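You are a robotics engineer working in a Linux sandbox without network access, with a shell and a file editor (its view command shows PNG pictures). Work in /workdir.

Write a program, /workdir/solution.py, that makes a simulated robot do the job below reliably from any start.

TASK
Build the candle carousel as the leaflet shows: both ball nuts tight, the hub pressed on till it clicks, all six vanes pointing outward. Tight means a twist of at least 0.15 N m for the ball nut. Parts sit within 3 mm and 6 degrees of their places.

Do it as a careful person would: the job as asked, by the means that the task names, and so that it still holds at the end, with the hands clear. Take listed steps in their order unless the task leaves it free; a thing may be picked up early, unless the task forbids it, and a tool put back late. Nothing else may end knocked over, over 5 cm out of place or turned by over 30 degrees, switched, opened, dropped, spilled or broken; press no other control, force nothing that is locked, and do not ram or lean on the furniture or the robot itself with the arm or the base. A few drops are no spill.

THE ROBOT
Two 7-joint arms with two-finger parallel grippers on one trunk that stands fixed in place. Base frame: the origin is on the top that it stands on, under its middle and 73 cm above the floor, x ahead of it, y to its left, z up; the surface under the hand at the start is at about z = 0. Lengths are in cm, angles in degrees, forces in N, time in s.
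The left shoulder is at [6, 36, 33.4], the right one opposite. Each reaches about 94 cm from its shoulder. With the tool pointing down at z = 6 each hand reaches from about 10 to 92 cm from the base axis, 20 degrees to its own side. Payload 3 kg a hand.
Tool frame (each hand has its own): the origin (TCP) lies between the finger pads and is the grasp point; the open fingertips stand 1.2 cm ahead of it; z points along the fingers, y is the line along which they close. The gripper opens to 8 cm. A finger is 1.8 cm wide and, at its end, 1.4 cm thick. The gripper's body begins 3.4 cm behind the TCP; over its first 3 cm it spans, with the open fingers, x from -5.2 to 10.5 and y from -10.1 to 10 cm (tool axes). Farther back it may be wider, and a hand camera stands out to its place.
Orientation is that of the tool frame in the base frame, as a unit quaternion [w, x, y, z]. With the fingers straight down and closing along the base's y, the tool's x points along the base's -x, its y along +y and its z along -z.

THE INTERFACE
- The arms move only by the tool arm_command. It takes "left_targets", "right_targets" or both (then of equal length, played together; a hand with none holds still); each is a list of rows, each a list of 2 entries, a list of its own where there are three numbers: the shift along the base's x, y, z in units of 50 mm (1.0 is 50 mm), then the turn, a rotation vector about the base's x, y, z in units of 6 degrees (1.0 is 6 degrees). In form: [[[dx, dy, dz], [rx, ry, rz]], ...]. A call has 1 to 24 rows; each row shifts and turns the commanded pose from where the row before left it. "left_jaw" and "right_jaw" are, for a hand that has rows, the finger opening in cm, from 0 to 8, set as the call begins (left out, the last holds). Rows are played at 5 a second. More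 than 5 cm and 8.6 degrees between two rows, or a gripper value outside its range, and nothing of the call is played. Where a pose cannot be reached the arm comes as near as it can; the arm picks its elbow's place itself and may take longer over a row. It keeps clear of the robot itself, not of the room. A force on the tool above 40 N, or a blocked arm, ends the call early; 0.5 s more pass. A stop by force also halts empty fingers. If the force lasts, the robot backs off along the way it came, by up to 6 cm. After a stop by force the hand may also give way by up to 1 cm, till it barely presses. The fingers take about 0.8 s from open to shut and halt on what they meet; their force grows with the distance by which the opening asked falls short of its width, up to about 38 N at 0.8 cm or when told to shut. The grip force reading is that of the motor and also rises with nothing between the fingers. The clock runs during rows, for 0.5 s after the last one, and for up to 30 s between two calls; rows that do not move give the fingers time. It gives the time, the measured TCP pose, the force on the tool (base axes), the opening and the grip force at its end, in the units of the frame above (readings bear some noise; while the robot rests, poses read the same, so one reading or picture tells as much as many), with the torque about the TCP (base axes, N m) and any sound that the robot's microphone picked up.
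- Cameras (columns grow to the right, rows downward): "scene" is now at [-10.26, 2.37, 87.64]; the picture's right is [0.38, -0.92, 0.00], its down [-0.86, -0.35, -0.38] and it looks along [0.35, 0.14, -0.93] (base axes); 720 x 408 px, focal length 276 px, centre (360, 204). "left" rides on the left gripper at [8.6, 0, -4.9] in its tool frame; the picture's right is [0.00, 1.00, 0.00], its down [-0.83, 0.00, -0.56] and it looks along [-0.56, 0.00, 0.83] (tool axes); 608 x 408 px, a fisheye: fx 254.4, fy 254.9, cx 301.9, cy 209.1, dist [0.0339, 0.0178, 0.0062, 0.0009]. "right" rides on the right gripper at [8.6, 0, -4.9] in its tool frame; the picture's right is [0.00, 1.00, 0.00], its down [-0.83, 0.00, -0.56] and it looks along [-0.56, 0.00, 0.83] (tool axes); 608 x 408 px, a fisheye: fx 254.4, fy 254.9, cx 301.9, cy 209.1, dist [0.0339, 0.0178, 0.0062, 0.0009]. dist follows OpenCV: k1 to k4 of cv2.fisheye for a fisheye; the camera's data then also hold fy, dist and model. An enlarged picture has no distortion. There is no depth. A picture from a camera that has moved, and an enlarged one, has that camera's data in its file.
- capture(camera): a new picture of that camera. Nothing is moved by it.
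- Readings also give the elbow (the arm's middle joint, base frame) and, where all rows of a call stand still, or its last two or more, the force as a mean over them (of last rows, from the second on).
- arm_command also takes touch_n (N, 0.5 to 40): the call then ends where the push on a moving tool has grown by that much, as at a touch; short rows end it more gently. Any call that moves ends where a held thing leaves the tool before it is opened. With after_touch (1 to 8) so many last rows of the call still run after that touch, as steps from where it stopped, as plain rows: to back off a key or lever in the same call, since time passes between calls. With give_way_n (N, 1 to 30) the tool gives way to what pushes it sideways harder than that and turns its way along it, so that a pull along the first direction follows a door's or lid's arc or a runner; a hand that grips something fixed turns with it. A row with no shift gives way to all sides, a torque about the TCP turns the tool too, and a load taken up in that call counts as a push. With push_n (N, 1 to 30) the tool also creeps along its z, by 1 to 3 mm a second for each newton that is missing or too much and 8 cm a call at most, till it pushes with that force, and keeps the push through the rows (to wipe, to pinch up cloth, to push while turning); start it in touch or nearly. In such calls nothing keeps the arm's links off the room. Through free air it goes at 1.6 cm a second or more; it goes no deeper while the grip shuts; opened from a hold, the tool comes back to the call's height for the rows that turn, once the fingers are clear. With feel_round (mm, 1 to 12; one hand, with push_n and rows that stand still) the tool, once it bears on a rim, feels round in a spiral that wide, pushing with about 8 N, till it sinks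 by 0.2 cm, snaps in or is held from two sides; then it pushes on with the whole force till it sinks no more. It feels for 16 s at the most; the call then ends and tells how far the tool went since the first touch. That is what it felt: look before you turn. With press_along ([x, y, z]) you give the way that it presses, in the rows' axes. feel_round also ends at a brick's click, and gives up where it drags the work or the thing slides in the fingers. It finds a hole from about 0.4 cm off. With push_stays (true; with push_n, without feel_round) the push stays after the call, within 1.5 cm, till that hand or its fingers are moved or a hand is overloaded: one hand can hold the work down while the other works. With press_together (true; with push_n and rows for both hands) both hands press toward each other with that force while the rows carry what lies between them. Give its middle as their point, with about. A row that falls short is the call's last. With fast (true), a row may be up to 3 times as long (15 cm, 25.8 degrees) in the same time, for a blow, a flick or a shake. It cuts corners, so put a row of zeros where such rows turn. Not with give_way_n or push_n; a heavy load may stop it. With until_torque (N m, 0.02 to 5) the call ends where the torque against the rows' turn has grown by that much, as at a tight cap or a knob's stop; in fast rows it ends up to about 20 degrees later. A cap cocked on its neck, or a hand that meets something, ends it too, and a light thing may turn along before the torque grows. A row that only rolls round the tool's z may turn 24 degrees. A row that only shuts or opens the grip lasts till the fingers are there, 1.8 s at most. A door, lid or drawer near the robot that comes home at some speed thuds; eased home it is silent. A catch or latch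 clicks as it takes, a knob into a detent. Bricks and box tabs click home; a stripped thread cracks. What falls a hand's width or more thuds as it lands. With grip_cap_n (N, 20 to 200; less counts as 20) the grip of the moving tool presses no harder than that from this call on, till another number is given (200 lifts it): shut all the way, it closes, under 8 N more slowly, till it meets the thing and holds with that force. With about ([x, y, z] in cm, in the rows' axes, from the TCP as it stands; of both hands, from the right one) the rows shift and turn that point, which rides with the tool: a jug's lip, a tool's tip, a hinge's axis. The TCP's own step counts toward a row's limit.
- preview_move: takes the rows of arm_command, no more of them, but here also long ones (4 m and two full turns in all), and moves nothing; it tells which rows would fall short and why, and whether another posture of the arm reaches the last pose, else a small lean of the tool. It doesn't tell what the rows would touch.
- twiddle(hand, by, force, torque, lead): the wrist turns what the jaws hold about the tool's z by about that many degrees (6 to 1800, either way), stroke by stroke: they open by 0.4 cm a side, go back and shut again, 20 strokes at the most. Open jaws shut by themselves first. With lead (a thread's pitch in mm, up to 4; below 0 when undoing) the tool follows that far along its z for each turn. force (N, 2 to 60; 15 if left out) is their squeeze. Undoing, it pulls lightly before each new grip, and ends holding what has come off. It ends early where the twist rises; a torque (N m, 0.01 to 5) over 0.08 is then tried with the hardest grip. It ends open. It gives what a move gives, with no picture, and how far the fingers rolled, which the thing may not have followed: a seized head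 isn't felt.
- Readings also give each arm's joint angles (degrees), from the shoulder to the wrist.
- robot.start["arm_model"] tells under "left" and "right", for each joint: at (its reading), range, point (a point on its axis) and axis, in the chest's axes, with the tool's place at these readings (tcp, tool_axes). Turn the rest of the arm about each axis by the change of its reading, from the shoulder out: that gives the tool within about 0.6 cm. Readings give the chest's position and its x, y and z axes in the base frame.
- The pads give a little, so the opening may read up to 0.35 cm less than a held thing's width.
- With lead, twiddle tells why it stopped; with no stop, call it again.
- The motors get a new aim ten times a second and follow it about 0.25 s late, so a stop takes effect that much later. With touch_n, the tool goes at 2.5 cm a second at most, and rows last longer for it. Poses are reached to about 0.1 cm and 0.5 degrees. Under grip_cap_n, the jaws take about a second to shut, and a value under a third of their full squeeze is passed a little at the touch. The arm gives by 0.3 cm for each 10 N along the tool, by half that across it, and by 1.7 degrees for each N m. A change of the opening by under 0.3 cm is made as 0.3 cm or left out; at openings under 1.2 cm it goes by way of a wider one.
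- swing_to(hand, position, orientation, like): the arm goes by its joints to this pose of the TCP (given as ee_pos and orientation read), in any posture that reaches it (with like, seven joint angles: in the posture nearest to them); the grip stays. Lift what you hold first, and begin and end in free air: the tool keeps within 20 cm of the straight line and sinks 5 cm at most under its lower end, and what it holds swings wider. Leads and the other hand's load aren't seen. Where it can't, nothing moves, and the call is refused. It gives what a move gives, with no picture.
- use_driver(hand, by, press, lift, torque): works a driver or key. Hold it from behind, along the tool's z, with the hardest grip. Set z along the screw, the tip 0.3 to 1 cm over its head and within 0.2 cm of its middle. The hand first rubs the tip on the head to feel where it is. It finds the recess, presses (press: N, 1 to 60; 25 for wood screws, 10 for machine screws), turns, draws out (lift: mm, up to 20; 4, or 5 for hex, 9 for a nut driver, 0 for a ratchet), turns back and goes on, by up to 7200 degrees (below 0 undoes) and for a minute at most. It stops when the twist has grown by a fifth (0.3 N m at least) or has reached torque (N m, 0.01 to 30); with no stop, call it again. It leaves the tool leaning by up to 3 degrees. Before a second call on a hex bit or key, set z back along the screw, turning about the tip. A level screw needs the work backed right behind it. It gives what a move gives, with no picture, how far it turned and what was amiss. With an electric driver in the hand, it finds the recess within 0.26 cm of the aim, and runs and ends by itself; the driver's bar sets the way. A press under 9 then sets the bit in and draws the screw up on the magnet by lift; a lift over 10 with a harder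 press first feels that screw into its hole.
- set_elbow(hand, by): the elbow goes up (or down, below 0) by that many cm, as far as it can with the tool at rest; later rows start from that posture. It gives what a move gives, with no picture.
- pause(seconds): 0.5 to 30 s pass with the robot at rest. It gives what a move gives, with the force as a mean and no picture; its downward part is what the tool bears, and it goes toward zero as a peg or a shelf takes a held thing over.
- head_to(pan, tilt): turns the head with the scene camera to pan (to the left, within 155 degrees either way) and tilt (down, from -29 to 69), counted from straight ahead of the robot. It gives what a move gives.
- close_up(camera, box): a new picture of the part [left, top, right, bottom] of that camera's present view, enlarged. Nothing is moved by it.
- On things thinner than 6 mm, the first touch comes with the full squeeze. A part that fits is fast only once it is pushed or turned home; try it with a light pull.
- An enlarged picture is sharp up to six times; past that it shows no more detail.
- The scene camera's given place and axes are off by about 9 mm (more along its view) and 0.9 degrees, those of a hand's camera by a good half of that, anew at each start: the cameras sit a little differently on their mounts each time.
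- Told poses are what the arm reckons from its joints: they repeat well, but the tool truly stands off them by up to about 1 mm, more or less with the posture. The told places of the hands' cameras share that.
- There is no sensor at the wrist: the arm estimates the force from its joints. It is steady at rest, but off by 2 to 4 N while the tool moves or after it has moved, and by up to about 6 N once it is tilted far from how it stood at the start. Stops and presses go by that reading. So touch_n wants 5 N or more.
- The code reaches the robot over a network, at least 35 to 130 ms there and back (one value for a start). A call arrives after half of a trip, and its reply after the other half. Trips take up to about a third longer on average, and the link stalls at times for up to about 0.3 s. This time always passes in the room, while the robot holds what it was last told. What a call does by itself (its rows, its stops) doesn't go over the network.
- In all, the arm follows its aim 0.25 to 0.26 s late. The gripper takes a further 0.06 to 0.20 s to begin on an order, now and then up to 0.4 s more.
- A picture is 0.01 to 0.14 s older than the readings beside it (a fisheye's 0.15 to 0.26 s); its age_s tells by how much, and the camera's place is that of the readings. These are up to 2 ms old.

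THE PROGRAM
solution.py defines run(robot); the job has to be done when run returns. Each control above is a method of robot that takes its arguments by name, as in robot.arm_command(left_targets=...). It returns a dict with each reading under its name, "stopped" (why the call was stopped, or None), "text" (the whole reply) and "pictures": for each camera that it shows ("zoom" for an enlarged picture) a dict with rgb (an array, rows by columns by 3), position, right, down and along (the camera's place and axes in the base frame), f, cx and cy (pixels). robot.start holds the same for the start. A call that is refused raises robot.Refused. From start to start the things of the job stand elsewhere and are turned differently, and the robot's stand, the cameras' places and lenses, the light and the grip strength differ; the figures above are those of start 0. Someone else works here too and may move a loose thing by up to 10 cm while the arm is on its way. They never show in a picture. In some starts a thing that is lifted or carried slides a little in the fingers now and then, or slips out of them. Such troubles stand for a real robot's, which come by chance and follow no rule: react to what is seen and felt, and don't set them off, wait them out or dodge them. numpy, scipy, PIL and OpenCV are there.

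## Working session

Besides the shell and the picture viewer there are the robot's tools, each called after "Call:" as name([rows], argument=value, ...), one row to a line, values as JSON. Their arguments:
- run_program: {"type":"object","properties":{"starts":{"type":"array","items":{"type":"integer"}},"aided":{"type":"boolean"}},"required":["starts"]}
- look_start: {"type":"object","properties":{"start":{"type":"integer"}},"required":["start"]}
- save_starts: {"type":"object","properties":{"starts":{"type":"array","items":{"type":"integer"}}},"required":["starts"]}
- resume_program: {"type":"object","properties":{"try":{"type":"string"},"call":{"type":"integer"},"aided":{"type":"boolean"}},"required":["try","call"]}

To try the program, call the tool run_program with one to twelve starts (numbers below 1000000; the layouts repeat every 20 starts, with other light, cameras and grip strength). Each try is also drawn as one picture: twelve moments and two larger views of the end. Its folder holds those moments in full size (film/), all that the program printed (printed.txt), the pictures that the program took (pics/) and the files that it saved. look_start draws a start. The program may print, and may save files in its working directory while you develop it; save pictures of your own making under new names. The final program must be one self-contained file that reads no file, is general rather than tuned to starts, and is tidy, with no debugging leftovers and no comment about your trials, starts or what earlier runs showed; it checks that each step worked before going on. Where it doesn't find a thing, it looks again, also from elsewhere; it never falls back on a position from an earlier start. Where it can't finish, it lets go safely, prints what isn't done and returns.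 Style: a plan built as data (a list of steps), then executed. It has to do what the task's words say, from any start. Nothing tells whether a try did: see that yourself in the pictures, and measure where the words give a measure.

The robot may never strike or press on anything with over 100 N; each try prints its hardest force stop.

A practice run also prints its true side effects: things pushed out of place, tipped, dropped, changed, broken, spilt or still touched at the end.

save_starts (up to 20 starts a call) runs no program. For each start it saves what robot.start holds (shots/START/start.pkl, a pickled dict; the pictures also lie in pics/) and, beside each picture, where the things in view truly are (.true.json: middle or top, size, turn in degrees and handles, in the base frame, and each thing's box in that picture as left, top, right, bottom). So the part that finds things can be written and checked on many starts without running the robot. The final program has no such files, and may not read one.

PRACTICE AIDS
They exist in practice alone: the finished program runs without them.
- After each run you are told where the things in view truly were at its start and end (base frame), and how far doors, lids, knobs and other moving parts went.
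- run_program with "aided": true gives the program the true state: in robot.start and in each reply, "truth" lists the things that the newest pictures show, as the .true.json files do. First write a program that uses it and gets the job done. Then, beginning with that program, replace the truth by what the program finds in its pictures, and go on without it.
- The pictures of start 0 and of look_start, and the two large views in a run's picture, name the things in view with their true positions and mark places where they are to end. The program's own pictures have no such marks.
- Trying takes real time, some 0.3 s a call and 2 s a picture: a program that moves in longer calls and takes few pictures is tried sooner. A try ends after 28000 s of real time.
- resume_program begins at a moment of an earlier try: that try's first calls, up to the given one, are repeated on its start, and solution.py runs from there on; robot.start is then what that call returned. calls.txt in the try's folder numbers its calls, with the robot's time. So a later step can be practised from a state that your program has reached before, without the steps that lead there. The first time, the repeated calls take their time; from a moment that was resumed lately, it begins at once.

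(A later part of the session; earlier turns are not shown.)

```bash
cd /workdir && cat src/60_work.py
```

```text
# ---------------------------------------------------------------------------- choosing how to do a step

@dataclass(eq=False)
class Grasp:
    """Ways to hold a part: the pads close on the upright line through a point of its own frame,
    and the fingertips reach down to that point."""
    point: tuple
    width: float
    tilt: float = 0.0
    yaws: tuple = tuple(range(0, 360, 15))
    cost: float = 0.0
    play: float = 1.4

    @property
    def opening(self):
        return self.width + self.play

    def tool(self, yaw):
        axes = tool_axes(yaw, self.tilt)
        height = abs(axes[2]) @ (0.9, 0, 1.2)
        return pose(self.point + Z * height - 0.3 * axes[:, 2] * (X + Y), axes)


@dataclass(eq=False)
class Step:
    """Puts one part in one of its free seats, which are poses in the carrier's frame. The part goes down
    by `entry` from where it first meets its seat; `finish` names what takes it home from there.
    With `braces`, the other hand holds the carousel meanwhile, by one of these grasps on the beam.
    Parts within `corner` of an arm's base go first, while the carousel still leaves room to get at them.
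    Where no hand can do the step, `detour` is called to change that. A part that is taken `leaves` an empty socket."""
    text: str
    kind: Kind
    carrier: Kind
    seats: list
    entry: float
    grasps: list
    finish: str = "rest"
    over_spindle: bool = False
    braces: list = ()
    corner: float = 0.0
    detour: object = None
    leaves: Kind = None

    @property
    def approach(self):
        return SPINDLE_LEVEL - self.seats[0][2, 3] if self.over_spindle else self.entry


@dataclass(eq=False)
class Station:
    """A pose of the hand at work, with the pose above it that it comes from and the posture there."""
    tool: np.ndarray
    above: np.ndarray
    joints: np.ndarray
    cost: float


@dataclass(eq=False)
class Way:
    arm: "Arm"
    thing: Thing
    grasp: Grasp
    hold: np.ndarray
    carrier: Thing
    seat: np.ndarray
    pick: Station
    put: Station
    cost: float

    @property
    def rise(self):
        return clearing(self.thing.kind, self.grasp)


LEAST_ROOM, HOPELESS = 0.6, 6


def clearing(kind, grasp):
    """How far the hand has to rise to be well clear of the part."""
    return max(3.5, kind.top - grasp.point[2] + 1.5)


def stations(arm, space, tools, rise, opening):
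    """For each pose the best way to come straight down to it from that much higher, or None."""
    keys = [tuple(np.round(tool[:3], 2).ravel() + 0.0) for tool in tools]
    tools = np.array(list(dict(zip(keys, tools)).values()))
    gaps = np.full(len(tools), 3.0)
    for lift in np.linspace(0, rise, int(rise / 2) + 2):
        clear = np.flatnonzero(gaps > LEAST_ROOM)
        if len(clear):
            gaps[clear] = np.minimum(gaps[clear], space.hand_gaps(raised(tools[clear], lift), opening, at_work=True))
    best, clear = {}, np.flatnonzero(gaps > LEAST_ROOM)
    index, low = arm.postures(tools[clear]) if len(clear) else ([], [])
    if len(index):
        index = clear[index]
        above = raised(tools[index], rise)
        high, reached = arm.chain.solve(above, low, 20)
        limbs = np.minimum(*[space.ball_gaps(*limb_balls(arm.chain, joints)) for joints in (low, high)])
        room = np.minimum(arm.chain.room(low), arm.chain.room(high))
        costs = (np.maximum(2 - gaps[index], 0) ** 2 + 3 * np.maximum(1 - room, 0) ** 2 + abs(low[:, 4]) / 120
                 + 0.3 * np.maximum(3 - limbs, 0))
        for k in np.argsort(-costs):
            if reached[k] and limbs[k] > 1 and room[k] > 0.2 and abs(high[k] - low[k]).max() < 25 + 3 * rise:
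                best[index[k]] = Station(tools[index[k]], above[k], high[k], costs[k])
    order = {key: k for k, key in enumerate(dict.fromkeys(keys))}
    return [best.get(order[key]) for key in keys]


def seat_turns(kind):
    """The turns about its own axis that leave a part looking the same."""
    return [upright((0, 0, 0), yaw) for yaw in np.arange(0, 360, kind.repeat or 15)]


class Planner:
    def __init__(self, cell):
        self.cell, self.arm, self.shunned, self.job = cell, cell.left, [], None

    def free_seats(self, step):
        """Each as (the carrier, the seat in its frame). Of the nuts, the one nearer the robot's middle goes first:
        the other hand is the more cramped then, and a bare rod is the easiest thing for it to hold."""
        free = [(carrier, seat) for carrier in self.cell.all(step.carrier) for seat in step.seats
                if all(norm(thing.seat[:3, 3] - seat[:3, 3]) > 0.9 for thing in self.cell.built(step.kind))
                or carrier.kind not in KIT]
        return sorted(free, key=lambda pair: abs((pair[0].frame @ pair[1])[1, 3]))[:1] if step.braces else free

    def ways(self, step, things, arm, grasp):
        picks, holds = [], [grasp.tool(yaw) for yaw in grasp.yaws]
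        for thing in things:
            found = stations(arm, self.cell.space(arm, [thing], parked=True), [thing.footing() @ hold for hold in holds],
                             clearing(step.kind, grasp), grasp.opening)
            picks += [(thing, hold, pick) for hold, pick in zip(holds, found) if pick]
        return self.ways_from(step, arm, grasp, picks)

    def ways_from(self, step, arm, grasp, picks):
        """The ways to a free seat from each of some picks, given as (the part, the hold on it, the station)."""
        seats = [(carrier, seat @ spin) for carrier, seat in self.free_seats(step) for spin in seat_turns(step.kind)
                 if not step.braces or (carrier.frame[:3, :3] @ seat[:3, 3])[1] * arm.outward > 0]
        pairs = [(*pick, *seat) for pick in picks for seat in seats]
        if not pairs:
            return []
        puts = stations(arm, self.cell.space(arm, parked=True),
                        [carrier.frame @ seat @ hold for _, hold, _, carrier, seat in pairs],
                        step.approach + 2, grasp.width + RELEASE_PLAY)
        return [Way(arm, thing, grasp, hold, carrier, seat, pick, put,
                    self.first_cost(arm, grasp) + pick.cost + put.cost + abs(pick.joints - put.joints).max() / 300)
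                for (thing, hold, pick, carrier, seat), put in zip(pairs, puts) if put]

    def first_cost(self, arm, grasp):
        return grasp.cost + 0.4 * (arm is not self.arm)

    def setbacks(self, way):
        """How badly ways like this one have fared in this step."""
        return sum(weight for arm, joints, weight in self.shunned for station in (way.pick, way.put)
                   if arm is way.arm and abs(joints - station.joints).max() < 20)

    def merit(self, way):
        return way.cost + self.setbacks(way)

    def ranked(self, ways):
        return sorted((way for way in ways if self.setbacks(way) < HOPELESS), key=self.merit)

    def passable(self, way):
        arm, load = way.arm, boxes_of(way.thing.kind.shape.solids, inverse(way.hold))
        legs = [(self.cell.space(arm, parked=True), arm.joints, way.pick.joints, way.grasp.opening, []),
                (self.cell.space(arm, [way.thing], parked=True), way.pick.joints, way.put.joints, way.grasp.width, load)]
        for leg in legs:
            try:
                arm.route(*leg)
            except Failed:
                self.shunned.append((arm, leg[2], HOPELESS))
                return False
        return True

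    def brace(self, step, way):
        """How the other hand can hold the carousel, clear of the room that the working hand turns in: (grasp, station)."""
        helper, beam = self.cell.other(way.arm), self.cell.all(BEAM)[0]
        swept = place(pose(way.arm.tool[:3, 3] + Z * 2.8), column((0, 0), 11, 14))
        space = self.cell.space(helper, [beam], extra=[swept])
        options = [(grasp, station) for grasp in step.braces for station in stations(
            helper, space, [beam.frame @ grasp.tool(yaw) for yaw in grasp.yaws], BRACE_RISE, grasp.opening) if station]
        if not options:
            raise Failed("the other hand can't get hold of the carousel")
        return min(options, key=lambda pair: pair[0].cost + pair[1].cost)

    def station_at(self, arm, thing, grasp):
        """The roomiest way to take hold of a thing that stays where it is."""
        found = stations(arm, self.cell.space(arm, [thing], parked=True),
                         [thing.frame @ grasp.tool(yaw) for yaw in grasp.yaws], BRACE_RISE, grasp.opening)
        if not any(found):
            raise Failed(f"the hand can't get at the {thing.kind.name}")
        return min(filter(None, found), key=lambda station: station.cost)

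    def spare_place(self, way):
        """A free spot on the table at which the hand can lay its part down: (the part's pose, the station)."""
        arm, cloud = way.arm, way.thing.kind.shape.cloud
        space = self.cell.space(arm)
        taken = cKDTree(space.points[:, :2])
        spots = [upright((x, y, 0), yaw) for x in range(22, 48, 3) for y in range(-30, 46, 3) for yaw in range(0, 360, 30)]
        spots = [spot for spot in spots if taken.query(place(spot, cloud[::5])[:, :2])[0].min() > 3.5]
        spots.sort(key=lambda spot: norm((spot @ way.hold - arm.tool)[:3] * (8, 8, 8, 1)).sum())
        found = stations(arm, space, [spot @ way.hold for spot in spots[:150]], way.rise, way.grasp.opening)
        if not any(found):
            raise Failed(f"there is no room to lay the {way.thing.kind.name} down")
        return min(((spot, station) for spot, station in zip(spots, found) if station), key=lambda pair: pair[1].cost)

    def choose(self, step):
        """The roomiest way to take a loose part to a free seat, or None."""
        def from_base(thing):
            return min(norm((thing.position - arm.chain.shoulder)[:2]) for arm in self.cell.arms)

        loose = sorted(self.cell.loose(step.kind), key=from_base)
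        groups = [[thing] for thing in loose if from_base(thing) < step.corner] + [loose]
        return next(filter(None, (self.choose_among(step, things) for things in groups)), None)

    def choose_among(self, step, things):
        untried = sorted(itertools.product(self.cell.arms, step.grasps), key=lambda pair: self.first_cost(*pair))
        ways = []
        for _ in range(8):
            ways = self.ranked(ways)
            while untried and (not ways or self.merit(ways[0]) > self.first_cost(*untried[0]) + 0.5):
                ways = self.ranked(ways + self.ways(step, things, *untried.pop(0)))
            if ways and self.passable(ways[0]):
                self.arm = ways[0].arm
                return ways[0]
        return None

    def choose_anew(self, step, way):
        """A way on from here for a part as it now sits in the fingers, or None."""
        arm = way.arm
        ways = self.ways_from(step, arm, way.grasp, [(way.thing, inverse(arm.grip), Station(arm.tool, arm.tool, arm.joints, 0))])
        return next(filter(self.passable, self.ranked(ways)[:5]), None)


RELEASE_PLAY, BRACE_RISE = 0.8, 4.5
```

```bash
cd /workdir && cat src/65_build.py
```

```text
# ---------------------------------------------------------------------------- doing a step

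PITCH, FREE_TURNS, TIGHT = 0.1, 4.0, 0.22
TURNING_GRASP = Grasp((0, 0, 1.0), 2.4)
SPINDLE_GRASP = Grasp((0, 0, 15.1), 0.6, play=2.4)


def close_on(cell, arm, thing, goal, rise):
    """From above, brings the open fingers round a thing, measuring it on the way; goal() gives the tool's pose."""
    first = arm.look()
    cell.locate(thing, [first], 1.0)
    if not arm.can_reach(raised(goal(), rise), goal()):
        raise Failed(f"the arm does not get down to the {thing.kind.name}")
    arm.move(raised(goal(), rise))
    if arm.move(raised(goal(), 0.2), 0.5, rest=2, touch_n=8):
        raise Failed(f"the hand met something on its way to the {thing.kind.name}")
    cell.locate(thing, [arm.look(thing.cloud()), first], 0.3)
    arm.move_exactly(goal(), 0.09)


class Job:
    """One part on its way from the table to its seat."""

    def __init__(self, planner, step, way):
        self.planner, self.cell, self.step, self.way = planner, planner.cell, step, way
        self.arm, self.thing, self.carrier, self.name = way.arm, way.thing, way.carrier, step.kind.name
        self.arrived = self.threaded = self.entered = False
        self.helper, self.turns = None, 0.0

    def seat(self, height=0.0):
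        """The part's pose at that height over its seat."""
        frame = self.carrier.frame @ self.way.seat
        return shifted(frame, frame[:3, 2] * height)

    def mouth(self, height=0.0):
        return self.seat(self.step.entry + height)

    def on_spindle(self, height=0.0):
        return pose(place(self.cell.all(TURNTABLE)[0].frame, Z * (SPINDLE_TOP + height)), self.seat()[:3, :3])

    def tool_for(self, frame):
        return frame @ inverse(self.arm.grip)

    def held_frame(self):
        return self.arm.tool @ self.arm.grip

    def proceed(self):
        """Goes on from wherever the part is."""
        arm, way = self.arm, self.way
        if not arm.held:
            self.retake() if self.arrived else self.pick()
        if not self.arrived:
            arm.travel(way.put.joints, way.put.above)
            self.arrived = True
        if self.step.over_spindle and not self.threaded:
            self.enter(self.cell.all(TURNTABLE)[0], self.on_spindle)
            self.threaded = True
            self.lower(self.mouth(1.5), 0.3, 10)
        if not self.entered:
            self.enter(self.carrier, self.mouth)
            self.entered = True
        getattr(self, self.step.finish)()
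        self.let_go(way.grasp.width + RELEASE_PLAY)
        self.check_seat()

    # seeing

    def check_grip(self, view):
        """Measures how the held part sits in the fingers; it may have slid down or swung between the pads."""
        arm, kind, across = self.arm, self.step.kind, unit(self.arm.tool[:3, 1] * (X + Y))
        pivot = pose(place(arm.tool, Z * 0.4), np.column_stack([np.cross(across, Z), across, Z]))
        spin = kind.repeat > 0
        firm, slid = (fit([view], kind.shape, self.held_frame(), Freedom(pivot, np.array(spread), np.array(search)))
                      for spread, search in (((0.1, 0.1, 0.02, 0.3, 0.3, spin), (0.1, 0.1, 0, 0, 0, 0)),
                                             ((0.3, 0.1, 0.5, 0.5, 10, spin), (0.4, 0, 1.0, 0, 24, 0))))
        doubt = 0.06 + angle_between(firm.frame[:3, 2], slid.frame[:3, 2]) / 150
        sighting = slid if slid.match > firm.match + doubt else firm
        if sighting.match < 0.3:
            raise Failed(f"the {self.name} does not sit in the fingers as it should")
        self.thing.frame, arm.grip = sighting.frame, inverse(arm.tool) @ sighting.frame
        view.load = [Thing(kind, sighting.frame)]
        if angle_between(arm.grip[:3, 2], self.way.hold[2, :3]) > 7 and not self.threaded:
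            raise Askew(f"the {self.name} sits askew in the fingers")

    def look_at_held(self, *more):
        view = self.arm.look(np.vstack([place(self.held_frame(), self.step.kind.shape.cloud), *more]))
        self.check_grip(view)
        return view

    def peek(self, point):
        """Moves aside, no farther than needed, so that the camera sees a point past the held part."""
        arm = self.arm
        tools = [shifted(arm.tool, heading(yaw) * far) for far in (0, 1.5, 2.5, 3.5) for yaw in np.arange(0, 360, 45.0)]
        gaps = self.cell.space(arm).hand_gaps(np.array(tools), arm.gap, arm.load())
        ring, fingers = point + around(0.7, 1) * 0.7 + Z * 0.05, Shape(hand_shape(arm.gap)[0], grain=9, spacing=9)
        shown = []
        for tool, gap in zip(tools, gaps):
            rays = ring + np.linspace(0.01, 1, 60)[:, None, None] * (place(tool, arm.mount[:3, 3]) - ring)
            screens = [(self.step.kind.shape, tool @ arm.grip), (fingers, tool)]
            screens += [(other.kind.shape, other.frame) for other in self.cell.near(self.thing) if other.carrier]
            hidden = np.any([shape.holds(place(inverse(frame), rays)) for shape, frame in screens], (0, 1))
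            shown.append(1 - hidden.mean() - 0.08 * norm(tool[:3, 3] - arm.tool[:3, 3]) - (gap < min(gaps[0], 1.2) - 0.1))
        best = tools[int(np.argmax(shown))]
        if best is not tools[0] and arm.can_reach(best):
            arm.move(best, 1.0, rest=2)
        return arm.look()

    def height_over_seat(self):
        """Looks for the part, which the hand has left, on its way into its seat. None if it isn't there."""
        thing, reach = self.thing, self.step.entry / 2 + 0.3
        view, spin = self.arm.look(place(self.mouth(), thing.kind.shape.cloud) if reach < 2 else None), thing.kind.repeat > 0
        there = Freedom(self.seat(), np.array([0.2, 0.2, 0.15, 0.5, 0.5, spin]), np.array([0.3, 0.3, 0, 0, 0, spin]))
        above = Freedom(self.seat(reach), np.array([0.2, 0.2, reach, 2, 2, spin]), np.array([0.2, 0.2, reach, 0, 0, 0]))
        sighting = plainest(fit([view], thing.kind.shape, freedom.pivot, freedom, self.cell.near(thing))
                            for freedom in (there, above))
        if sighting.match < 0.35:
            return None
        thing.frame = sighting.frame
        return thing.position[2] - self.seat()[2, 3]

    def check_seat(self):
        height = self.height_over_seat()
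        if height is None or height > 0.5:
            raise Failed(f"the {self.name} has not stayed in its seat")
        self.note_seated()

    def note_seated(self):
        self.thing.frame = self.seat()
        if self.carrier.kind in KIT:
            self.thing.carrier, self.thing.seat = self.carrier, self.way.seat
        else:
            self.cell.forget(self.carrier)

    # handling

    def grip(self):
        arm, grasp = self.arm, self.way.grasp
        arm.set_jaw(0)
        if abs(arm.gap - grasp.width + 0.07) > 0.22:
            raise Failed(f"the fingers missed the {self.name}")
        arm.held, arm.held_gap, arm.grip = self.thing, arm.gap, inverse(arm.tool) @ self.thing.frame
        arm.grip = shifted(arm.grip, -Y * place(arm.grip, grasp.point + 0.25 * Z)[1])

    def pick(self):
        arm, thing, way = self.arm, self.thing, self.way
        self.cell.other(arm).park()
        arm.set_jaw(way.grasp.opening)
        arm.travel(way.pick.joints, way.pick.above)
        close_on(self.cell, arm, thing, lambda: thing.footing() @ way.hold, way.rise)
        self.grip()
        if arm.move(raised(arm.tool, way.rise), 1.0, rest=1):
            raise Failed(f"the {self.name} did not come up")
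        if self.step.leaves and lean_of(thing.frame) < 5:
            self.cell.things.append(Thing(self.step.leaves, thing.footing()))
        self.look_at_held()

    def retake(self):
        """Takes hold again of a part that has stuck on its way into its seat."""
        arm, way = self.arm, self.way
        goal = pose(self.thing.position, self.seat()[:3, :3]) @ way.hold
        arm.move(raised(goal, way.rise), 1.5)
        if arm.move(goal, 0.5, rest=2, touch_n=8):
            raise Failed(f"the hand met something on its way to the {self.name}")
        self.grip()

    def lay_down(self):
        arm, (spot, station) = self.arm, self.planner.spare_place(self.way)
        arm.travel(station.joints, station.above)
        arm.move(raised(station.tool, -0.1), 0.3, touch_n=7)
        self.let_go(self.way.grasp.opening)
        self.thing.frame = spot

    def let_go(self, opening):
        self.arm.held = None
        self.arm.set_jaw(opening)
        self.arm.move(raised(self.arm.tool, self.way.rise), 1.5, rest=2)

    def line_up(self, target, mouth):
        """Brings the held part to just over a mouth, measuring both it and the thing that has the mouth.
        A part that is already threaded on the spindle can't be moved aside for the first look."""
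        first = self.arm.look() if self.threaded else self.peek(mouth()[:3, 3])
        self.check_grip(first)
        if not self.threaded:
            self.cell.locate_built(target, first)
        for height, step in ((1.5, 1.0), (0.5, 0.5)):
            if self.arm.move(self.tool_for(mouth(height)), step, rest=2 * (height < 1), touch_n=10):
                raise Failed(f"the {self.name} met something over its seat")
        second = self.look_at_held(mouth()[:3, 3] + CORNERS * (3, 3, 0))
        if not self.threaded:
            self.cell.locate(target, [second, first], 0.3)
        self.arm.move_exactly(self.tool_for(mouth(0.25)))

    def lower(self, frame, step, force):
        """Lowers the held part toward a pose till it bears; tells how far it is still above it."""
        self.arm.move(self.tool_for(frame), step, touch_n=force)
        self.thing.frame = self.held_frame()
        return self.thing.position[2] - frame[2, 3]

    def feel_round(self, target, mouth, reach):
        """Feels for the way down past a rim that the part bears on; tells whether it has sunk."""
        before = self.arm.tool[2, 3]
        self.arm.play([STILL] * 3, push_n=8, feel_round=reach, press_along=[0, 0, -1])
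        self.thing.frame = self.held_frame()
        if self.arm.tool[2, 3] > before - 0.45:
            return False
        self.cell.relocate(target, shifted(target.frame, (self.thing.position - mouth()[:3, 3]) * (X + Y)))
        return True

    def enter(self, target, mouth):
        """Starts the held part into a mouth: by sight, and where that fails by feel."""
        for reach in (3, 3, 5):
            self.line_up(target, mouth)
            if self.lower(mouth(-0.55), 0.1, 7) < 0.25:
                return
            if self.feel_round(target, mouth, reach) and self.thing.position[2] < mouth(-0.3)[2, 3]:
                return
            self.arm.move(raised(self.arm.tool, 2.0), 1.0, rest=1)
        raise Failed(f"the {self.name} did not go in")

    def rest(self):
        """Lowers the part into its seat. It may catch on the way, as where a rod's thread ends."""
        for attempt in range(4):
            if self.thing.position[2] > self.seat(1.5)[2, 3]:
                self.lower(self.seat(0.6), 0.25, 10)
            short = self.lower(self.seat(-0.12), 0.1, 10)
            if short < 0.35:
                return
            if not self.feel_round(self.carrier, self.mouth, 2) and self.threaded:
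                self.waggle(0.8 * (attempt + 1))
        raise Failed(f"the {self.name} stopped {short:.1f} cm short of its seat")

    def waggle(self, angle):
        """Turns the part a little either way about its upright axis while pressing it down."""
        rows = [[[0.0, 0.0, 0.0], [0.0, 0.0, way * angle / 24]] for way in [1] * 4 + [-1] * 8 + [1] * 4]
        about = self.held_frame()[:3, 3] - self.arm.tool[:3, 3]
        self.arm.play(rows, push_n=5, press_along=[0, 0, -1], about=about.tolist())

    def press(self):
        """Pushes the hub down the spindle, harder each time, till it clicks."""
        self.lower(self.seat(), 0.1, 6)
        for depth in (0.5, 0.75, 0.95):
            self.lower(self.seat(-depth), 0.1, 34)
            if self.cell.heard("snap", "click"):
                return
        raise Failed(f"the {self.name} did not click")

    # screwing

    def brace(self):
        """The other hand forks the carousel's far side, so that it can't turn along with a nut. Gives its grasp."""
        helper, foot = self.cell.other(self.arm), self.cell.all(FOOT)[0]
        grasp, station = self.planner.brace(self.step, self.way)
        hold = inverse(foot.frame) @ station.tool
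        helper.set_jaw(grasp.opening)
        helper.travel(station.joints, station.above)
        self.helper = helper
        close_on(self.cell, helper, foot, lambda: foot.frame @ hold, BRACE_RISE)
        helper.set_jaw(grasp.width + 0.6)
        return grasp

    def release_brace(self):
        if self.helper:
            helper, self.helper = self.helper, None
            helper.set_jaw(helper.gap + 1.6)
            helper.move(raised(helper.tool, BRACE_RISE), 1.5, rest=2)

    def regrip(self, wind_back_to=None):
        arm = self.arm
        if arm.gap < self.way.grasp.width + 0.35:
            arm.set_jaw(self.way.grasp.width + RELEASE_PLAY)
        if wind_back_to is not None:
            if arm.roll(arm.roll_range()[0]) or arm.move(pose(wind_back_to, arm.tool[:3, :3]), rest=1):
                raise Failed("the hand met something")
        arm.set_jaw(0)
        if abs(arm.gap - self.way.grasp.width) > 0.35:
            raise Failed(f"the fingers lost the {self.name}")

    def screw(self):
        """Runs the nut down stroke by stroke, the carousel free to centre itself under the hand. Then, with the
        carousel held fast, turns on till the twist keeps rising at once from each fresh grip."""
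        arm, hold = self.arm, TURNING_GRASP.tool(0)
        self.lower(self.seat(), 0.1, 5)
        arm.held = None
        arm.set_jaw(self.way.grasp.opening)
        arm.move_exactly(upright(np.r_[self.seat()[:2, 3], self.thing.position[2]], yaw_of(arm.tool @ inverse(hold))) @ hold)
        grasp = self.brace()
        self.regrip()
        start, stalls = arm.tool[:3, 3] + Z * self.turns * PITCH, 0
        lowest = max(self.seat()[2, 3], NUT_LEVEL) + hold[2, 3]
        while stalls < 3:
            if self.turns > 9:
                self.turns = FREE_TURNS
                raise Failed(f"the {self.name} does not get tight")
            yaw, stroke = yaw_of(arm.tool), arm.roll_range()[1]
            if self.turns < FREE_TURNS:
                stopped = arm.move(raised(arm.tool, -PITCH)) or arm.roll(stroke)
            else:
                if self.helper.gap > grasp.width + 0.3:
                    self.helper.set_jaw(0)
                if abs(self.helper.gap - grasp.width) > 0.3:
                    raise Failed("the other hand missed the carousel")
                stopped = arm.roll(stroke, 6 if stalls else 12, until_torque=TIGHT)
            gained = (yaw - yaw_of(arm.tool) + 20) % 360 - 20
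            self.turns += gained / 360
            stalls = stalls + 1 if stopped and gained < 40 else max(stalls - 1, 0)
            height = max(start[2] - self.turns * PITCH + 0.05, lowest)
            self.regrip(np.r_[start[:2], height] if arm.roll_range()[1] < 70 else None)
        arm.roll(55, 5)
        arm.set_jaw(self.way.grasp.width + RELEASE_PLAY)
        self.release_brace()
        self.cell.locate(self.carrier, [self.cell.other(arm).look()], 1.0)

    # after a failed attempt

    def recover(self, failure):
        """Backs off and finds out where things are now. Gives the job to go on with, or None to begin afresh."""
        arm, way, cell = self.arm, self.way, self.cell
        cell.call("pause", seconds=1.0)
        if arm.held:
            return self.carry_on(failure)
        arm.set_jaw(max(arm.gap, way.grasp.opening))
        self.release_brace()
        if self.arrived:
            arm.rise_to(max(arm.tool[2, 3], (self.mouth(way.rise) @ way.hold)[2, 3]))
            height = self.height_over_seat()
            if height is not None and height < 0.35 and self.step.finish == "rest":
                return self.note_seated()
            if height is not None and (height < self.step.entry - 0.3 or self.threaded):
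                self.entered = height < self.step.entry - 0.3
                return self
        if not isinstance(failure, Dropped):
            self.planner.shunned.append((arm, way.pick.joints, 2))
        cell.forget(self.thing)
        cell.recount(arm, self.thing.position)
        return None

    def carry_on(self, failure):
        """With the part still in the fingers: another way to a seat, or else a fresh grasp from the table."""
        arm, way = self.arm, self.way
        arm.rise_to(max(arm.tool[2, 3] + 2, way.put.above[2, 3] * self.arrived))
        self.arrived = self.threaded = self.entered = False
        if not isinstance(failure, Askew):
            self.planner.shunned.append((arm, way.put.joints, 1))
            self.cell.recount(arm, self.carrier.position)
        by_corners = abs(arm.grip[1, 2]) > 0.08
        onward = None if by_corners else self.planner.choose_anew(self.step, way)
        if onward:
            return Job(self.planner, self.step, onward)
        return self.lay_down()

    def give_up(self):
        """Lets go: of a part that has been started into its seat where it is, of any other on the table."""
        self.release_brace()
        if self.arm.held and (self.entered or self.threaded):
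            self.let_go(self.way.grasp.opening)
        elif self.arm.held:
            self.arm.rise_to(self.arm.tool[2, 3] + 3)
            self.lay_down()


def shunt_vane(planner, step):
    way = planner.choose(SHUNT_VANE)
    if not way:
        raise Failed("no hand can take a vane to its place")
    return Job(planner, SHUNT_VANE, way)


def spin_turntable(planner, step):
    """Turns the turntable by its spindle till a hand can get at a free seat in it."""
    cell, turntable, options = planner.cell, planner.cell.all(TURNTABLE)[0], []
    frame = turntable.frame
    for angle in range(-150, 181, 30):
        cell.relocate(turntable, frame @ upright((0, 0, 0), angle))
        way = planner.choose(step)
        options += [(way.cost, angle, way.arm)] if way else []
    cell.relocate(turntable, frame)
    if not options:
        raise Failed(f"no hand can take a {step.kind.name} to its place")
    _, angle, arm = min(options, key=lambda option: option[0])
    station = planner.station_at(arm, turntable, SPINDLE_GRASP)
    hold = inverse(frame) @ station.tool
    cell.other(arm).park()
    arm.set_jaw(SPINDLE_GRASP.opening)
    arm.travel(station.joints, station.above)
    cell.locate_built(turntable, arm.look())
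    close_on(cell, arm, turntable, lambda: pose(place(turntable.frame, hold[:3, 3]), station.tool[:3, :3]), BRACE_RISE)
    arm.roll(np.clip(0, *(arm.roll_range() + angle)))
    arm.set_jaw(0)
    arm.roll(-angle, 12)
    arm.set_jaw(SPINDLE_GRASP.opening)
    arm.move(raised(arm.tool, BRACE_RISE), 1.5, rest=2)
    turntable.seat = turntable.seat @ upright((0, 0, 0), angle)
    cell.locate_built(turntable, arm.look())


# ---------------------------------------------------------------------------- working through a plan

def undone(cell, plan):
    return [step for k, step in enumerate(plan) if len(cell.built(step.kind)) <= plan[:k].count(step)]


def begin(planner, step):
    """A job that does the step or leads up to it; None where a detour has just been made."""
    way = planner.choose(step)
    if way:
        return Job(planner, step, way)
    if step.detour and planner.cell.loose(step.kind):
        return step.detour(planner, step)
    raise Failed(f"no hand can take a {step.kind.name} to its place")


def work_through(planner, plan):
    cell, job, failure, rounds, left = planner.cell, None, None, 0, None
    while steps := undone(cell, plan):
        if len(steps) != left:
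            planner.shunned, rounds, left = [], 0, len(steps)
        rounds += 1 if job or not failure else 3
        if rounds > ROUNDS:
            raise failure or Failed(f"the {steps[0].kind.name} did not get to its place")
        try:
            if failure:
                print(f"{failure}; trying again")
                job = job.recover(failure) if job else cell.seek_anew(steps[0].kind)
            else:
                planner.job = job = job or begin(planner, steps[0])
                job = job and job.proceed()
            failure = None
        except Failed as new:
            failure = new


ROUNDS = 14
```

```bash
cd /workdir && cat src/70_plan.py src/80_run.py src/00_head.py
```

```text
# ---------------------------------------------------------------------------- the plan

def seats(places, yaw=0.0):
    return [upright(at, yaw) for at in places]


CUP_DEPTH, PIN_DEPTH = 0.8, 1.45
SPINDLE_LEVEL = FOOT_TOP - PIN_DEPTH + SPINDLE_TOP
BEAM_LEVEL = FOOT_TOP + PILLAR.top
NUT_LEVEL = BEAM_LEVEL + BEAM.top
HUB_BORE = 1.25
RODS = (-ROD_OFFSET, ROD_OFFSET)

SET_TEALIGHT = Step(
    "set a tealight in its recess", TEALIGHT, FOOT, seats((x, y, FOOT_TOP - CUP_DEPTH) for x, y in CUPS), CUP_DEPTH,
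    [Grasp((0, 0, 1.05), 3.8, tilt, cost=abs(tilt) / 20) for tilt in (0, -15, 15, -30, -45)])
SET_TURNTABLE = Step(
    "stand the turntable's pin in the foot", TURNTABLE, FOOT, seats([(0, 0, FOOT_TOP - PIN_DEPTH)], 90), PIN_DEPTH,
    [Grasp((0, 0, 15.1), 0.6, play=2.4)])
SET_TREE = Step(
    "stand a tree in the turntable", TREE, TURNTABLE,
    seats((x, 0, DISC_TOP - TREE_PEG) for x in (-TREE_OFFSET, TREE_OFFSET)), TREE_PEG,
    [Grasp((0, 0, z), 2.5, tilt, cost=cost) for z, tilt, cost in ((1.25, -55, 0), (1.3, -57.5, 0.1), (1.4, -60, 0.2))],
    detour=spin_turntable)
SET_PILLAR = Step(
    "slide a pillar over a rod", PILLAR, FOOT, seats((x, 0, FOOT_TOP) for x in RODS), ROD_TOP - FOOT_TOP,
    [Grasp((0, 0, 9.2), 2.58, tilt, cost=abs(tilt) / 15) for tilt in (0, -15, 15, -30)])
SET_BEAM = Step(
    "lay the beam over the spindle and the rods", BEAM, FOOT, seats([(0, 0, BEAM_LEVEL)]), ROD_TOP - BEAM_LEVEL,
    [Grasp((side * x, 0, 0.25), 2.8, tilt, (yaw + 90 - 90 * side,), cost + abs(tilt) / 15)
     for x, yaw, cost in ((4.2, 0, 0), (3.4, 0, 0.2), (5.0, 0, 0.2), (6.6, 180, 0.5), (8.0, 180, 0.8))
     for side in (1, -1) for tilt in (0, -20)],
    over_spindle=True)
SCREW_NUT = Step(
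    "screw a ball nut tight", NUT, FOOT, seats((x, 0, NUT_LEVEL) for x in RODS), ROD_TOP - NUT_LEVEL,
    [Grasp((0, 0, 0.45), 2.4)], "screw",
    braces=[Grasp((side * 8.2, 0, -0.3), 2.74, tilt, (90 + 90 * side,), abs(tilt - 35) / 30, 1.7)
            for side in (1, -1) for tilt in (25, 35, 45, 55)]
    + [Grasp((side * ROD_OFFSET, 0, 1.2), 0.55, tilt, tuple(90 + 90 * side + np.arange(-60, 61, 15)), 0.5, 1.7)
       for side in (1, -1) for tilt in (25, 35, 45, 55)])
PRESS_HUB = Step(
    "press the hub on the spindle", HUB, TURNTABLE, seats([(0, 0, SPINDLE_TOP - HUB_BORE)]), HUB_BORE,
    [Grasp((0, 0, 0.3), 5.7, tilt, cost=abs(tilt) / 10) for tilt in (0, -15, 15)], "press")
SHUNT_VANE = Step(
    "move a vane to a handier slot of its rack", VANE, RACK_SLOT, [np.eye(4)], VANE_TAB,
    [Grasp((1.0, 0, VANE_TAB + 0.25), 0.78, tilt, (180,), abs(tilt + 48) / 20, 1.2) for tilt in (-48, -54, -42)])
SET_VANE = Step(
    "plug a vane into the hub", VANE, HUB,
    [upright(heading(yaw) * SLOT_OFFSET + Z * (HUB_TOP - VANE_TAB), yaw) for yaw in np.arange(0, 360, 60.0)], VANE_TAB,
    [Grasp((1.2, 0, VANE_TAB + 0.25), 0.78, tilt, (yaw,), abs(tilt) / 20 + yaw / 90, 1.2)
     for yaw, tilts in ((0, (0, -15, 15, -25, -36)), (180, (0, 15, -15, 22))) for tilt in tilts],
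    corner=21, detour=shunt_vane, leaves=RACK_SLOT)

PLAN = ([SET_TEALIGHT] * 4 + [SET_TURNTABLE] + [SET_TREE] * 2 + [SET_PILLAR] * 2 + [SET_BEAM] + [SCREW_NUT] * 2
        + [PRESS_HUB] + [SET_VANE] * 6)


def put_away(planner):
    """Leaves nothing in the fingers and takes both hands out of the way."""
    job = planner.job
    moves = [job.give_up] if job else []
    moves += [move for arm in planner.cell.arms for move in (arm.withdraw, arm.park)]
    for move in moves:
        try:
            move()
        except (Failed, planner.cell.robot.Refused) as failure:
            print(failure)


def run(robot):
    cell = Cell(robot)
    planner = Planner(cell)
    try:
        cell.take_stock()
        work_through(planner, PLAN)
    except (Failed, robot.Refused) as failure:
        print(f"stopped: {failure}")
    put_away(planner)
    left = undone(cell, PLAN)
    for step in dict.fromkeys(left):
        print(f"not done: {step.text} ({left.count(step)} to go)")
    if not left:
        print("the carousel is built")
"""Builds the candle carousel of the leaflet with two arms and their hand cameras.

Lengths are in cm, angles in degrees, forces in N. Poses are 4 x 4 matrices in the base frame.
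The kit is described once as solids; these give the edges that are fitted to the pictures and
the points that the hands keep clear of. PLAN, at the end, lists the leaflet's steps.
"""
import itertools
from dataclasses import dataclass, field

import cv2
import numpy as np
from scipy.sparse.csgraph import dijkstra
from scipy.spatial import cKDTree
from scipy.spatial.transform import Rotation


class Failed(Exception):
    """A step, or one attempt at it, did not work."""


class Askew(Failed):
    """The held part does not sit in the fingers as planned."""


class Dropped(Failed):
    """The part has left the fingers."""


# ---------------------------------------------------------------------------- geometry

X, Y, Z = np.eye(3)


def unit(v):
    return v / (np.linalg.norm(v, axis=-1, keepdims=True) + 1e-12)


def norm(v):
    return np.linalg.norm(v, axis=-1)


def turn(vector):
    return Rotation.from_rotvec(np.asarray(vector, float), degrees=True).as_matrix()


def turn_vector(matrix):
    return Rotation.from_matrix(matrix).as_rotvec(degrees=True)


def pose(position=(0, 0, 0), axes=None):
    result = np.eye(4)
    result[:3, 3] = position
    if axes is not None:
        result[:3, :3] = axes
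    return result


def upright(position, yaw=0.0):
    return pose(position, turn(Z * yaw))


def shifted(frame, shift):
    return pose(frame[:3, 3] + shift, frame[:3, :3])


def raised(frames, height):
    return frames + pose(Z * height) - np.eye(4)


def inverse(frame):
    return pose(-frame[:3, :3].T @ frame[:3, 3], frame[:3, :3].T)


def place(frame, points):
    """Points given in a frame, in the axes that the frame is given in."""
    return np.asarray(points, float) @ frame[:3, :3].T + frame[:3, 3]


def yaw_of(frame):
    return np.degrees(np.arctan2(frame[1, 0], frame[0, 0]))


def angle_between(a, b):
    return np.degrees(np.arccos(np.clip(np.sum(unit(a) * unit(b), -1), -1, 1)))


def lean_of(frame):
    return angle_between(frame[:3, 2], Z)


def wrap(angle, period=360.0):
    return (angle + period / 2) % period - period / 2


def heading(yaw):
    return np.stack([np.cos(np.radians(yaw)), np.sin(np.radians(yaw)), np.zeros_like(yaw, float)], -1)


def tool_axes(yaw, tilt=0.0):
    """Fingers down, the camera looking toward yaw; a positive tilt swings the fingers that way too."""
    return turn(Z * yaw) @ turn(-Y * tilt) @ np.diag([-1.0, 1.0, -1.0])


def between(a, b, share):
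    swing = turn(turn_vector(b[:3, :3] @ a[:3, :3].T) * share)
    return pose(a[:3, 3] + (b[:3, 3] - a[:3, 3]) * share, swing @ a[:3, :3])
```

```bash
cd /workdir && cat src/40_arm.py
```

```text
# ---------------------------------------------------------------------------- room to move

CORNERS = np.array(list(itertools.product((-1, 1), repeat=3)))
FINGER_ALLOWANCE, LIMB_ALLOWANCE = 0.6, 1.2
FOREARM = [(33, 0, 7.5), (27, 0, 7), (21, 1.5, 7), (15, 4.5, 7), (8, 7, 6.5), (0, 8, 6.2), (0, 0, 6.2)]


class Space:
    """What one arm has to keep clear of: points on things, a floor, bounds, and the rest of the robot."""

    def __init__(self, points, floor, bounds, limbs, base):
        self.points = np.asarray(points, np.float32).reshape(-1, 3)
        self.floor, self.bounds, self.limbs, self.base = floor, bounds, limbs, base

    def box_gaps(self, tools, boxes, points, level=None):
        """For each tool pose, the least distance from boxes riding on the tool to the points or the floor.
        Where a level is given for each pose, what lies under it does not count."""
        gaps = np.full(len(tools), 3.0)
        for middle, half in boxes:
            frames = tools @ middle
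            if level is None:
                gaps = np.minimum(gaps, frames[:, 2, 3] - abs(frames[:, 2, :3]) @ half - self.floor)
            reach = abs(frames[:, :3, :3]) @ half + 3
            low, high = (frames[:, :3, 3] - reach).min(0), (frames[:, :3, 3] + reach).max(0)
            near = points[((points > low) & (points < high)).all(1)]
            if len(near):
                local = (near - frames[:, None, :3, 3].astype(np.float32)) @ frames[:, :3, :3].astype(np.float32)
                out = abs(local) - half.astype(np.float32)
                distance = np.sqrt((np.maximum(out, 0) ** 2).sum(-1)) + np.minimum(out.max(-1), 0)
                if level is not None:
                    distance[near[:, 2] < level[:, None]] = 3
                gaps = np.minimum(gaps, distance.min(1))
        return gaps

    def hand_gaps(self, tools, opening, load=(), at_work=False):
        """The hand's room at each tool pose. Fingers are meant to come closer than its body, and at work
        their tips go down to just over whatever they work on."""
        fingers, body = hand_shape(opening)
        tips = place(fingers[0].frame, fingers[0].corners)
        gaps = []
        for some in np.array_split(tools, -(-len(tools) // 24)):
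            level = some[:, 2, 3] + (some[:, 2, :3] @ tips.T).min(1) - 0.05 if at_work else None
            gaps.append(np.minimum.reduce([
                self.box_gaps(some, boxes_of(fingers), self.points, level) + FINGER_ALLOWANCE,
                self.box_gaps(some, boxes_of(body) + list(load), self.points),
                self.box_gaps(some, boxes_of(body[:3]), self.base) + FINGER_ALLOWANCE]))
        corners = np.vstack([place(middle, CORNERS * half) for middle, half in boxes_of(body)])
        corners = corners @ tools[:, :3, :3].transpose(0, 2, 1) + tools[:, None, :3, 3]
        return np.minimum(np.concatenate(gaps), self.ball_gaps(corners, 0, False))

    def ball_gaps(self, centres, radii, with_things=True):
        gaps = np.minimum(centres - self.bounds[0], self.bounds[1] - centres)[..., :2].min(-1)
        gaps = np.minimum(gaps, (norm(centres[..., None, :] - self.limbs[0]) - self.limbs[1]).min(-1))
        if with_things:
            gaps = np.minimum(gaps, centres[..., 2] - self.floor)
            if len(self.points):
                gaps = np.minimum(gaps, cKDTree(self.points).query(centres, distance_upper_bound=12)[0])
        return (gaps - radii).min(-1)


def limb_balls(chain, joints):
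    """Balls that enclose an arm from the shoulder to the wrist, in each posture: (centres, radii)."""
    tools, points, axes = chain.forward(joints)
    elbow, wrist = points[:, 3], points[:, 4]
    knuckle = tools[:, :3, 3] - 20.7 * tools[:, :3, 2]
    balls = [(points[:, 0] + (points[:, 2] - points[:, 0]) * share, 8) for share in (0.3, 0.55, 0.8)]
    balls += [(elbow + axes[:, 3] * side, 7.5) for side in (-5, 5)]
    balls += [(wrist + (axes[:, 4] * back - axes[:, 5] * aside) * chain.outward, radius) for back, aside, radius in FOREARM]
    balls += [(knuckle + tools[:, :3, 2] * side, 5) for side in (-4, 2)]
    return np.stack([centre for centre, _ in balls], 1), np.array([radius for _, radius in balls], float)


def swings(start, goal):
    """The postures at which a long move by the joints is broken into short ones."""
    count = max(1, int(np.ceil((abs(goal - start) / (70, 50, 70, 50, 70, 60, 120)).max())))
    return [start + (goal - start) * (k + 1) / count for k in range(count)]


def column(xy, radius, height):
    return place(pose((*xy, 0)), Turned([(radius, 0), (radius, height)]).surface(1.2))


# ---------------------------------------------------------------------------- the arms

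class Arm:
    def __init__(self, cell, side):
        start = cell.robot.start
        self.cell, self.robot, self.side = cell, cell.robot, side
        self.chain = Chain(start["arm_model"][side], pose(start["chest position"], np.array(start["chest axes"]).T))
        self.outward = self.chain.outward
        self.lens = start["pictures"][side]
        self.mount = inverse(self.tool) @ pose(self.lens["position"], camera_axes(self.lens))
        self.mounting = np.eye(4)
        self.held, self.grip, self.held_gap = None, None, 0.0

    # readings

    @property
    def tool(self):
        w, x, y, z = self.cell.reading[self.side + "_orientation"]
        return pose(self.cell.reading[self.side + "_ee_pos"], Rotation.from_quat([x, y, z, w]).as_matrix())

    @property
    def joints(self):
        return np.array(self.cell.reading[self.side + "_joint angles"], float)

    @property
    def gap(self):
        return self.cell.reading[self.side + "_finger_gap"]

    @property
    def force(self):
        return np.array(self.cell.reading[self.side + "_wrist_force"], float)

    def check_hold(self):
        if self.held and self.gap < 0.6 * self.held_gap:
            thing, self.held = self.held, None
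            thing.frame = self.tool @ self.grip
            raise Dropped(f"the {thing.kind.name} has slipped out of the fingers")

    # pictures

    def view_of(self, picture):
        """The camera's place is reckoned from the tool's, so that the two agree in every posture."""
        axes = camera_axes(picture)
        told = pose(self.tool[:3, 3] - axes @ inverse(self.mount)[:3, 3], axes)
        fingers, body = hand_shape(self.gap)
        return View(picture, told, self.mounting, boxes_of(fingers + body[:1], self.tool))

    def look(self, points=None):
        """A picture, enlarged to the given points where they lie close enough together."""
        if points is not None:
            wide = View(self.lens, self.tool @ self.mount, self.mounting)
            pixels = wide.project(points)
            middle = (pixels.min(0) + pixels.max(0)) / 2
            half = np.maximum(np.ptp(pixels, axis=0) / 2 + 8, (100, 80))
            low, high = np.maximum(middle - half, (75, 0)), np.minimum(middle + half, wide.size - (75, 0))
            if (high - low).min() > 40 and (high - low).max() < 380:
                box = [int(v) for v in (*low, *high)]
                return self.view_of(self.robot.close_up(camera=self.side, box=box)["pictures"]["zoom"])
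        return self.view_of(self.robot.capture(camera=self.side)["pictures"][self.side])

    def aimed(self, point, yaw, tilt, distance):
        """The tool's pose from which the camera looks straight at the point."""
        camera = pose(axes=tool_axes(yaw, tilt)) @ self.mount
        return pose(point - camera[:3, 2] * distance - camera[:3, 3], tool_axes(yaw, tilt))

    # straight moves

    def rows_to(self, goal, step=3.0, swivel=6.0):
        shift = goal[:3, 3] - self.tool[:3, 3]
        swing = turn_vector(goal[:3, :3] @ self.tool[:3, :3].T)
        count = max(1, int(np.ceil(max(norm(shift) / step, norm(swing) / swivel))))
        return [[(shift / count / 5).tolist(), (swing / count / 6).tolist()]] * count

    def play(self, rows, jaw=None, **options):
        """Plays rows; tells why the arm was stopped, if it was."""
        if jaw is not None:
            options[self.side + "_jaw"] = float(np.clip(jaw, 0, 8))
        for first in range(0, len(rows), 24):
            reply = self.cell.call("arm_command", **{self.side + "_targets": rows[first:first + 24]}, **options)
            if reply["stopped"]:
                return reply["stopped"]
        return None

    def move(self, goal, step=3.0, rest=0, **options):
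        return self.play(self.rows_to(goal, step) + [STILL] * rest, **options)

    def move_exactly(self, goal, within=0.06):
        """Moves a short way through free air and works off what the joints' friction leaves over."""
        for share in (1.0, 0.6, 0.5, 0.6, 0.5):
            miss = goal[:3, 3] - self.tool[:3, 3]
            if norm(miss * (1, 1, 0.5)) < within and norm(turn_vector(goal[:3, :3] @ self.tool[:3, :3].T)) < 0.3:
                return
            if self.move(between(self.tool, goal, share), 1.0, rest=2):
                raise Failed("the hand met something")
        if norm(goal[:3, 3] - self.tool[:3, 3]) > 0.3:
            raise Failed("the arm fell short")

    def can_reach(self, *goals):
        rows, now = [], self.tool
        for goal in goals:
            rows.append([((goal[:3, 3] - now[:3, 3]) / 5).tolist(), (turn_vector(goal[:3, :3] @ now[:3, :3].T) / 6).tolist()])
            now = goal
        return "fall short" not in self.robot.preview_move(**{self.side + "_targets": rows})["text"]

    def rise_to(self, height):
        """Goes straight up, as far toward that height as the arm's posture lets it."""
        for share in (1.0, 0.6, 0.3):
            goal = shifted(self.tool, Z * (height - self.tool[2, 3]) * share)
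            if goal[2, 3] > self.tool[2, 3] + 1 and self.can_reach(goal):
                self.move(goal, 2.0)
                return

    def set_jaw(self, opening):
        self.play([STILL] * 2, jaw=opening)

    def roll(self, angle, step=24.0, **options):
        """Turns the hand about its own axis; clockwise, as seen from behind, is positive."""
        count = max(1, int(np.ceil(abs(angle) / step)))
        return self.play([[[0.0, 0.0, 0.0], (self.tool[:3, 2] * angle / count / 6).tolist()]] * count + [STILL], **options)

    def roll_range(self):
        """How far the hand can roll from here: (anticlockwise, clockwise)."""
        ends = np.array([self.chain.low[6] + 20, self.chain.high[6] - 20]) - self.joints[6]
        return np.sort(ends * np.sign(self.chain.axes[6] @ self.chain.tool[:3, 2]))

    # moves by the joints

    def load(self):
        return boxes_of(self.held.kind.shape.solids, self.grip) if self.held else []

    def gaps(self, space, joints, opening=None, load=None):
        tools = self.chain.forward(joints)[0]
        hand = space.hand_gaps(tools, self.gap if opening is None else opening, self.load() if load is None else load)
        return np.minimum(hand, space.ball_gaps(*limb_balls(self.chain, joints)) + LIMB_ALLOWANCE)

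    def postures(self, tools):
        """For each pose, first guesses with the wrist turned several ways, solved: (index, joints)."""
        way = tools[:, :3, 3] - 15 * tools[:, :3, 2] - self.chain.shoulder
        swing = np.degrees(np.arctan2(way[:, 1], way[:, 0])) * self.chain.axes[0, 2]
        yaw = np.degrees(np.arctan2(-tools[:, 0, 1], tools[:, 1, 1])) * self.chain.axes[0, 2]
        seeds, index = [], []
        for k in range(len(tools)):
            near = norm(way[k, :2]) < 36
            for wrist in (0, -70, 70, -125, 125) if near else (0, -30, 30):
                bend = (5, 160, 0) if near and tools[k, 2, 3] < 18 else (0, 130, 45)
                seeds.append([swing[k], bend[0], 0, bend[1], wrist, bend[2], wrap(swing[k] - yaw[k] + wrist + 45) - 45])
                index.append(k)
        joints, reached = self.chain.solve(tools[index], np.array(seeds))
        return np.array(index)[reached], joints[reached]

    def route(self, space, start, goal, *hand):
        """Postures that lead from one posture to another along clear straight lines between the joints."""
        ends = np.array([start, goal])
        end_tools, end_gaps = self.chain.forward(ends)[0], self.gaps(space, ends, *hand)

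        def is_clear(a, b):
            stops = swings(a, b)
            return all(swing_is_clear(*pair) for pair in zip([a] + stops, stops))

        def swing_is_clear(a, b):
            sweep = abs(b - a) @ (0.9, 0.9, 0.6, 0.8, 0.45, 0.45, 0.2)
            path = a + np.linspace(0, 1, int(sweep / 3) + 3)[:, None] * (b - a)
            tools = self.chain.forward(path)[0]
            tips = tools[:, :3, 3]
            chord = tips[0] + np.linspace(0, 1, len(tips))[:, None] * (tips[-1] - tips[0])
            if norm(tips - chord).max() > 14 or tips[:, 2].min() < tips[[0, -1], 2].min() - 3.5:
                return False
            from_ends = norm(tips[:, None] - end_tools[:, :3, 3]) + 0.1 * angle_between(tools[:, None, :3, 0], end_tools[:, :3, 0])
            wanted = np.minimum(TRAVEL_ROOM, (np.minimum(end_gaps, TRAVEL_ROOM) - 0.4 + 0.15 * from_ends).min(1))
            return all((self.gaps(space, path[k::3], *hand) >= wanted[k::3]).all() for k in (1, 0, 2))

        if is_clear(start, goal):
            return [goal]
        random = np.random.default_rng(0)
        nodes, verdicts = list(ends), {(0, 1): False}
        for attempt in range(6):
            tools, seeds = [], []
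            for k in range(40 if attempt else 10):
                share = (0, 1, random.uniform())[k % (3 if attempt else 2)]
                tool = between(end_tools[0], end_tools[1], share)
                away = unit((tool[:3, 3] - self.chain.shoulder) * (X + Y))
                rise = random.uniform(2, max(10, 42 - tool[2, 3])) if attempt else 6.5 * (k // 2 + 1)
                sideways = (away * random.uniform(0, 1) + random.normal(0, 0.4, 3) * (X + Y)) * 5 * attempt
                tools.append(shifted(tool, Z * rise + sideways))
                seeds.append(start + share * (goal - start) + random.normal(0, 6 * attempt, 7))
            joints = self.chain.solve(np.array(tools), np.array(seeds), 12)[0]
            joints = np.clip(joints, self.chain.low + 6, self.chain.high - 6)
            nodes += list(joints[self.gaps(space, joints, *hand) > np.clip(end_gaps.min(), 1, TRAVEL_ROOM)])
            costs = abs(np.array(nodes)[:, None] - np.array(nodes)).max(-1) + 25
            for _ in range(80):
                setbacks = np.zeros(len(nodes))
                for (a, b), clear in verdicts.items():
                    costs[a, b] = costs[b, a] = costs[a, b] if clear else 0
                    setbacks[[a, b]] += 0 if clear else 8
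                setbacks[:2] = 0
                previous = dijkstra(costs + (costs > 0) * setbacks, indices=0, return_predecessors=True)[1]
                if previous[1] < 0:
                    break
                way = [1]
                while way[0] != 0:
                    way.insert(0, previous[way[0]])
                for a, b in zip(way, way[1:]):
                    if (a, b) not in verdicts:
                        verdicts[a, b] = is_clear(nodes[a], nodes[b])
                    if not verdicts[a, b]:
                        break
                else:
                    return [nodes[k] for k in way[1:]]
        raise Failed("there is no clear way for the arm")

    def swing(self, joints, tool=None):
        """One move by the joints. The robot refuses those that pass close to things: then it goes in two halves,
        and a short stretch goes slowly and straight."""
        tool = self.chain.forward(joints)[0][0] if tool is None else tool
        x, y, z, w = Rotation.from_matrix(tool[:3, :3]).as_quat().tolist()
        try:
            stopped = self.cell.call("swing_to", hand=self.side, position=tool[:3, 3].tolist(),
                                     orientation=[w, x, y, z], like=joints.tolist())["stopped"]
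        except self.robot.Refused as refusal:
            if abs(joints - self.joints).max() > 16:
                halfway = (self.joints + joints) / 2
                self.swing(halfway)
                if abs(halfway - self.joints).max() > 8:
                    raise Failed(f"the {self.side} arm strays from its way") from refusal
                return self.swing(joints, tool)
            if not self.can_reach(tool):
                raise Failed(f"the {self.side} arm can't get there") from refusal
            stopped = self.move(tool, 1.0, touch_n=12)
        if stopped:
            raise Failed(f"the {self.side} hand met something")

    def travel(self, goal, tool):
        """Goes to a posture by the joints, in short swings, and comes to rest there."""
        stops = [self.joints]
        for via in self.route(self.cell.space(self), self.joints, goal):
            stops += swings(stops[-1], via)
        for joints in stops[1:-1]:
            self.swing(joints)
        self.swing(goal, tool)
        self.cell.call("pause", seconds=0.5)

    def go(self, *tools):
        """Travels to the first of these poses that the arm reaches with room to spare."""
        space = self.cell.space(self)
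        for tool in tools:
            joints = self.postures(tool[None])[1]
            if len(joints):
                merit = np.minimum(self.chain.room(joints), 1) - abs(joints - self.joints).max(1) / 300
                merit -= abs(joints[:, 4]) / 200 + 10 * (self.gaps(space, joints) < TRAVEL_ROOM)
                if merit.max() > -5:
                    return self.travel(joints[merit.argmax()], tool)
        raise Failed("the arm finds no free place there")

    def withdraw(self):
        """Opens empty fingers a little and lifts them off whatever they are round."""
        if not self.held and self.tool[2, 3] < 26:
            self.set_jaw(self.gap + 0.8)
            self.rise_to(self.tool[2, 3] + 4)

    def park(self):
        place_ = self.chain.shoulder * (X + Y) + (33, 3 * self.outward, 54)
        if norm(self.tool[:3, 3] - place_) > 3:
            self.go(pose(place_, tool_axes(0)))


STILL = [[0.0, 0.0, 0.0], [0.0, 0.0, 0.0]]
TRAVEL_ROOM = 2.2
```

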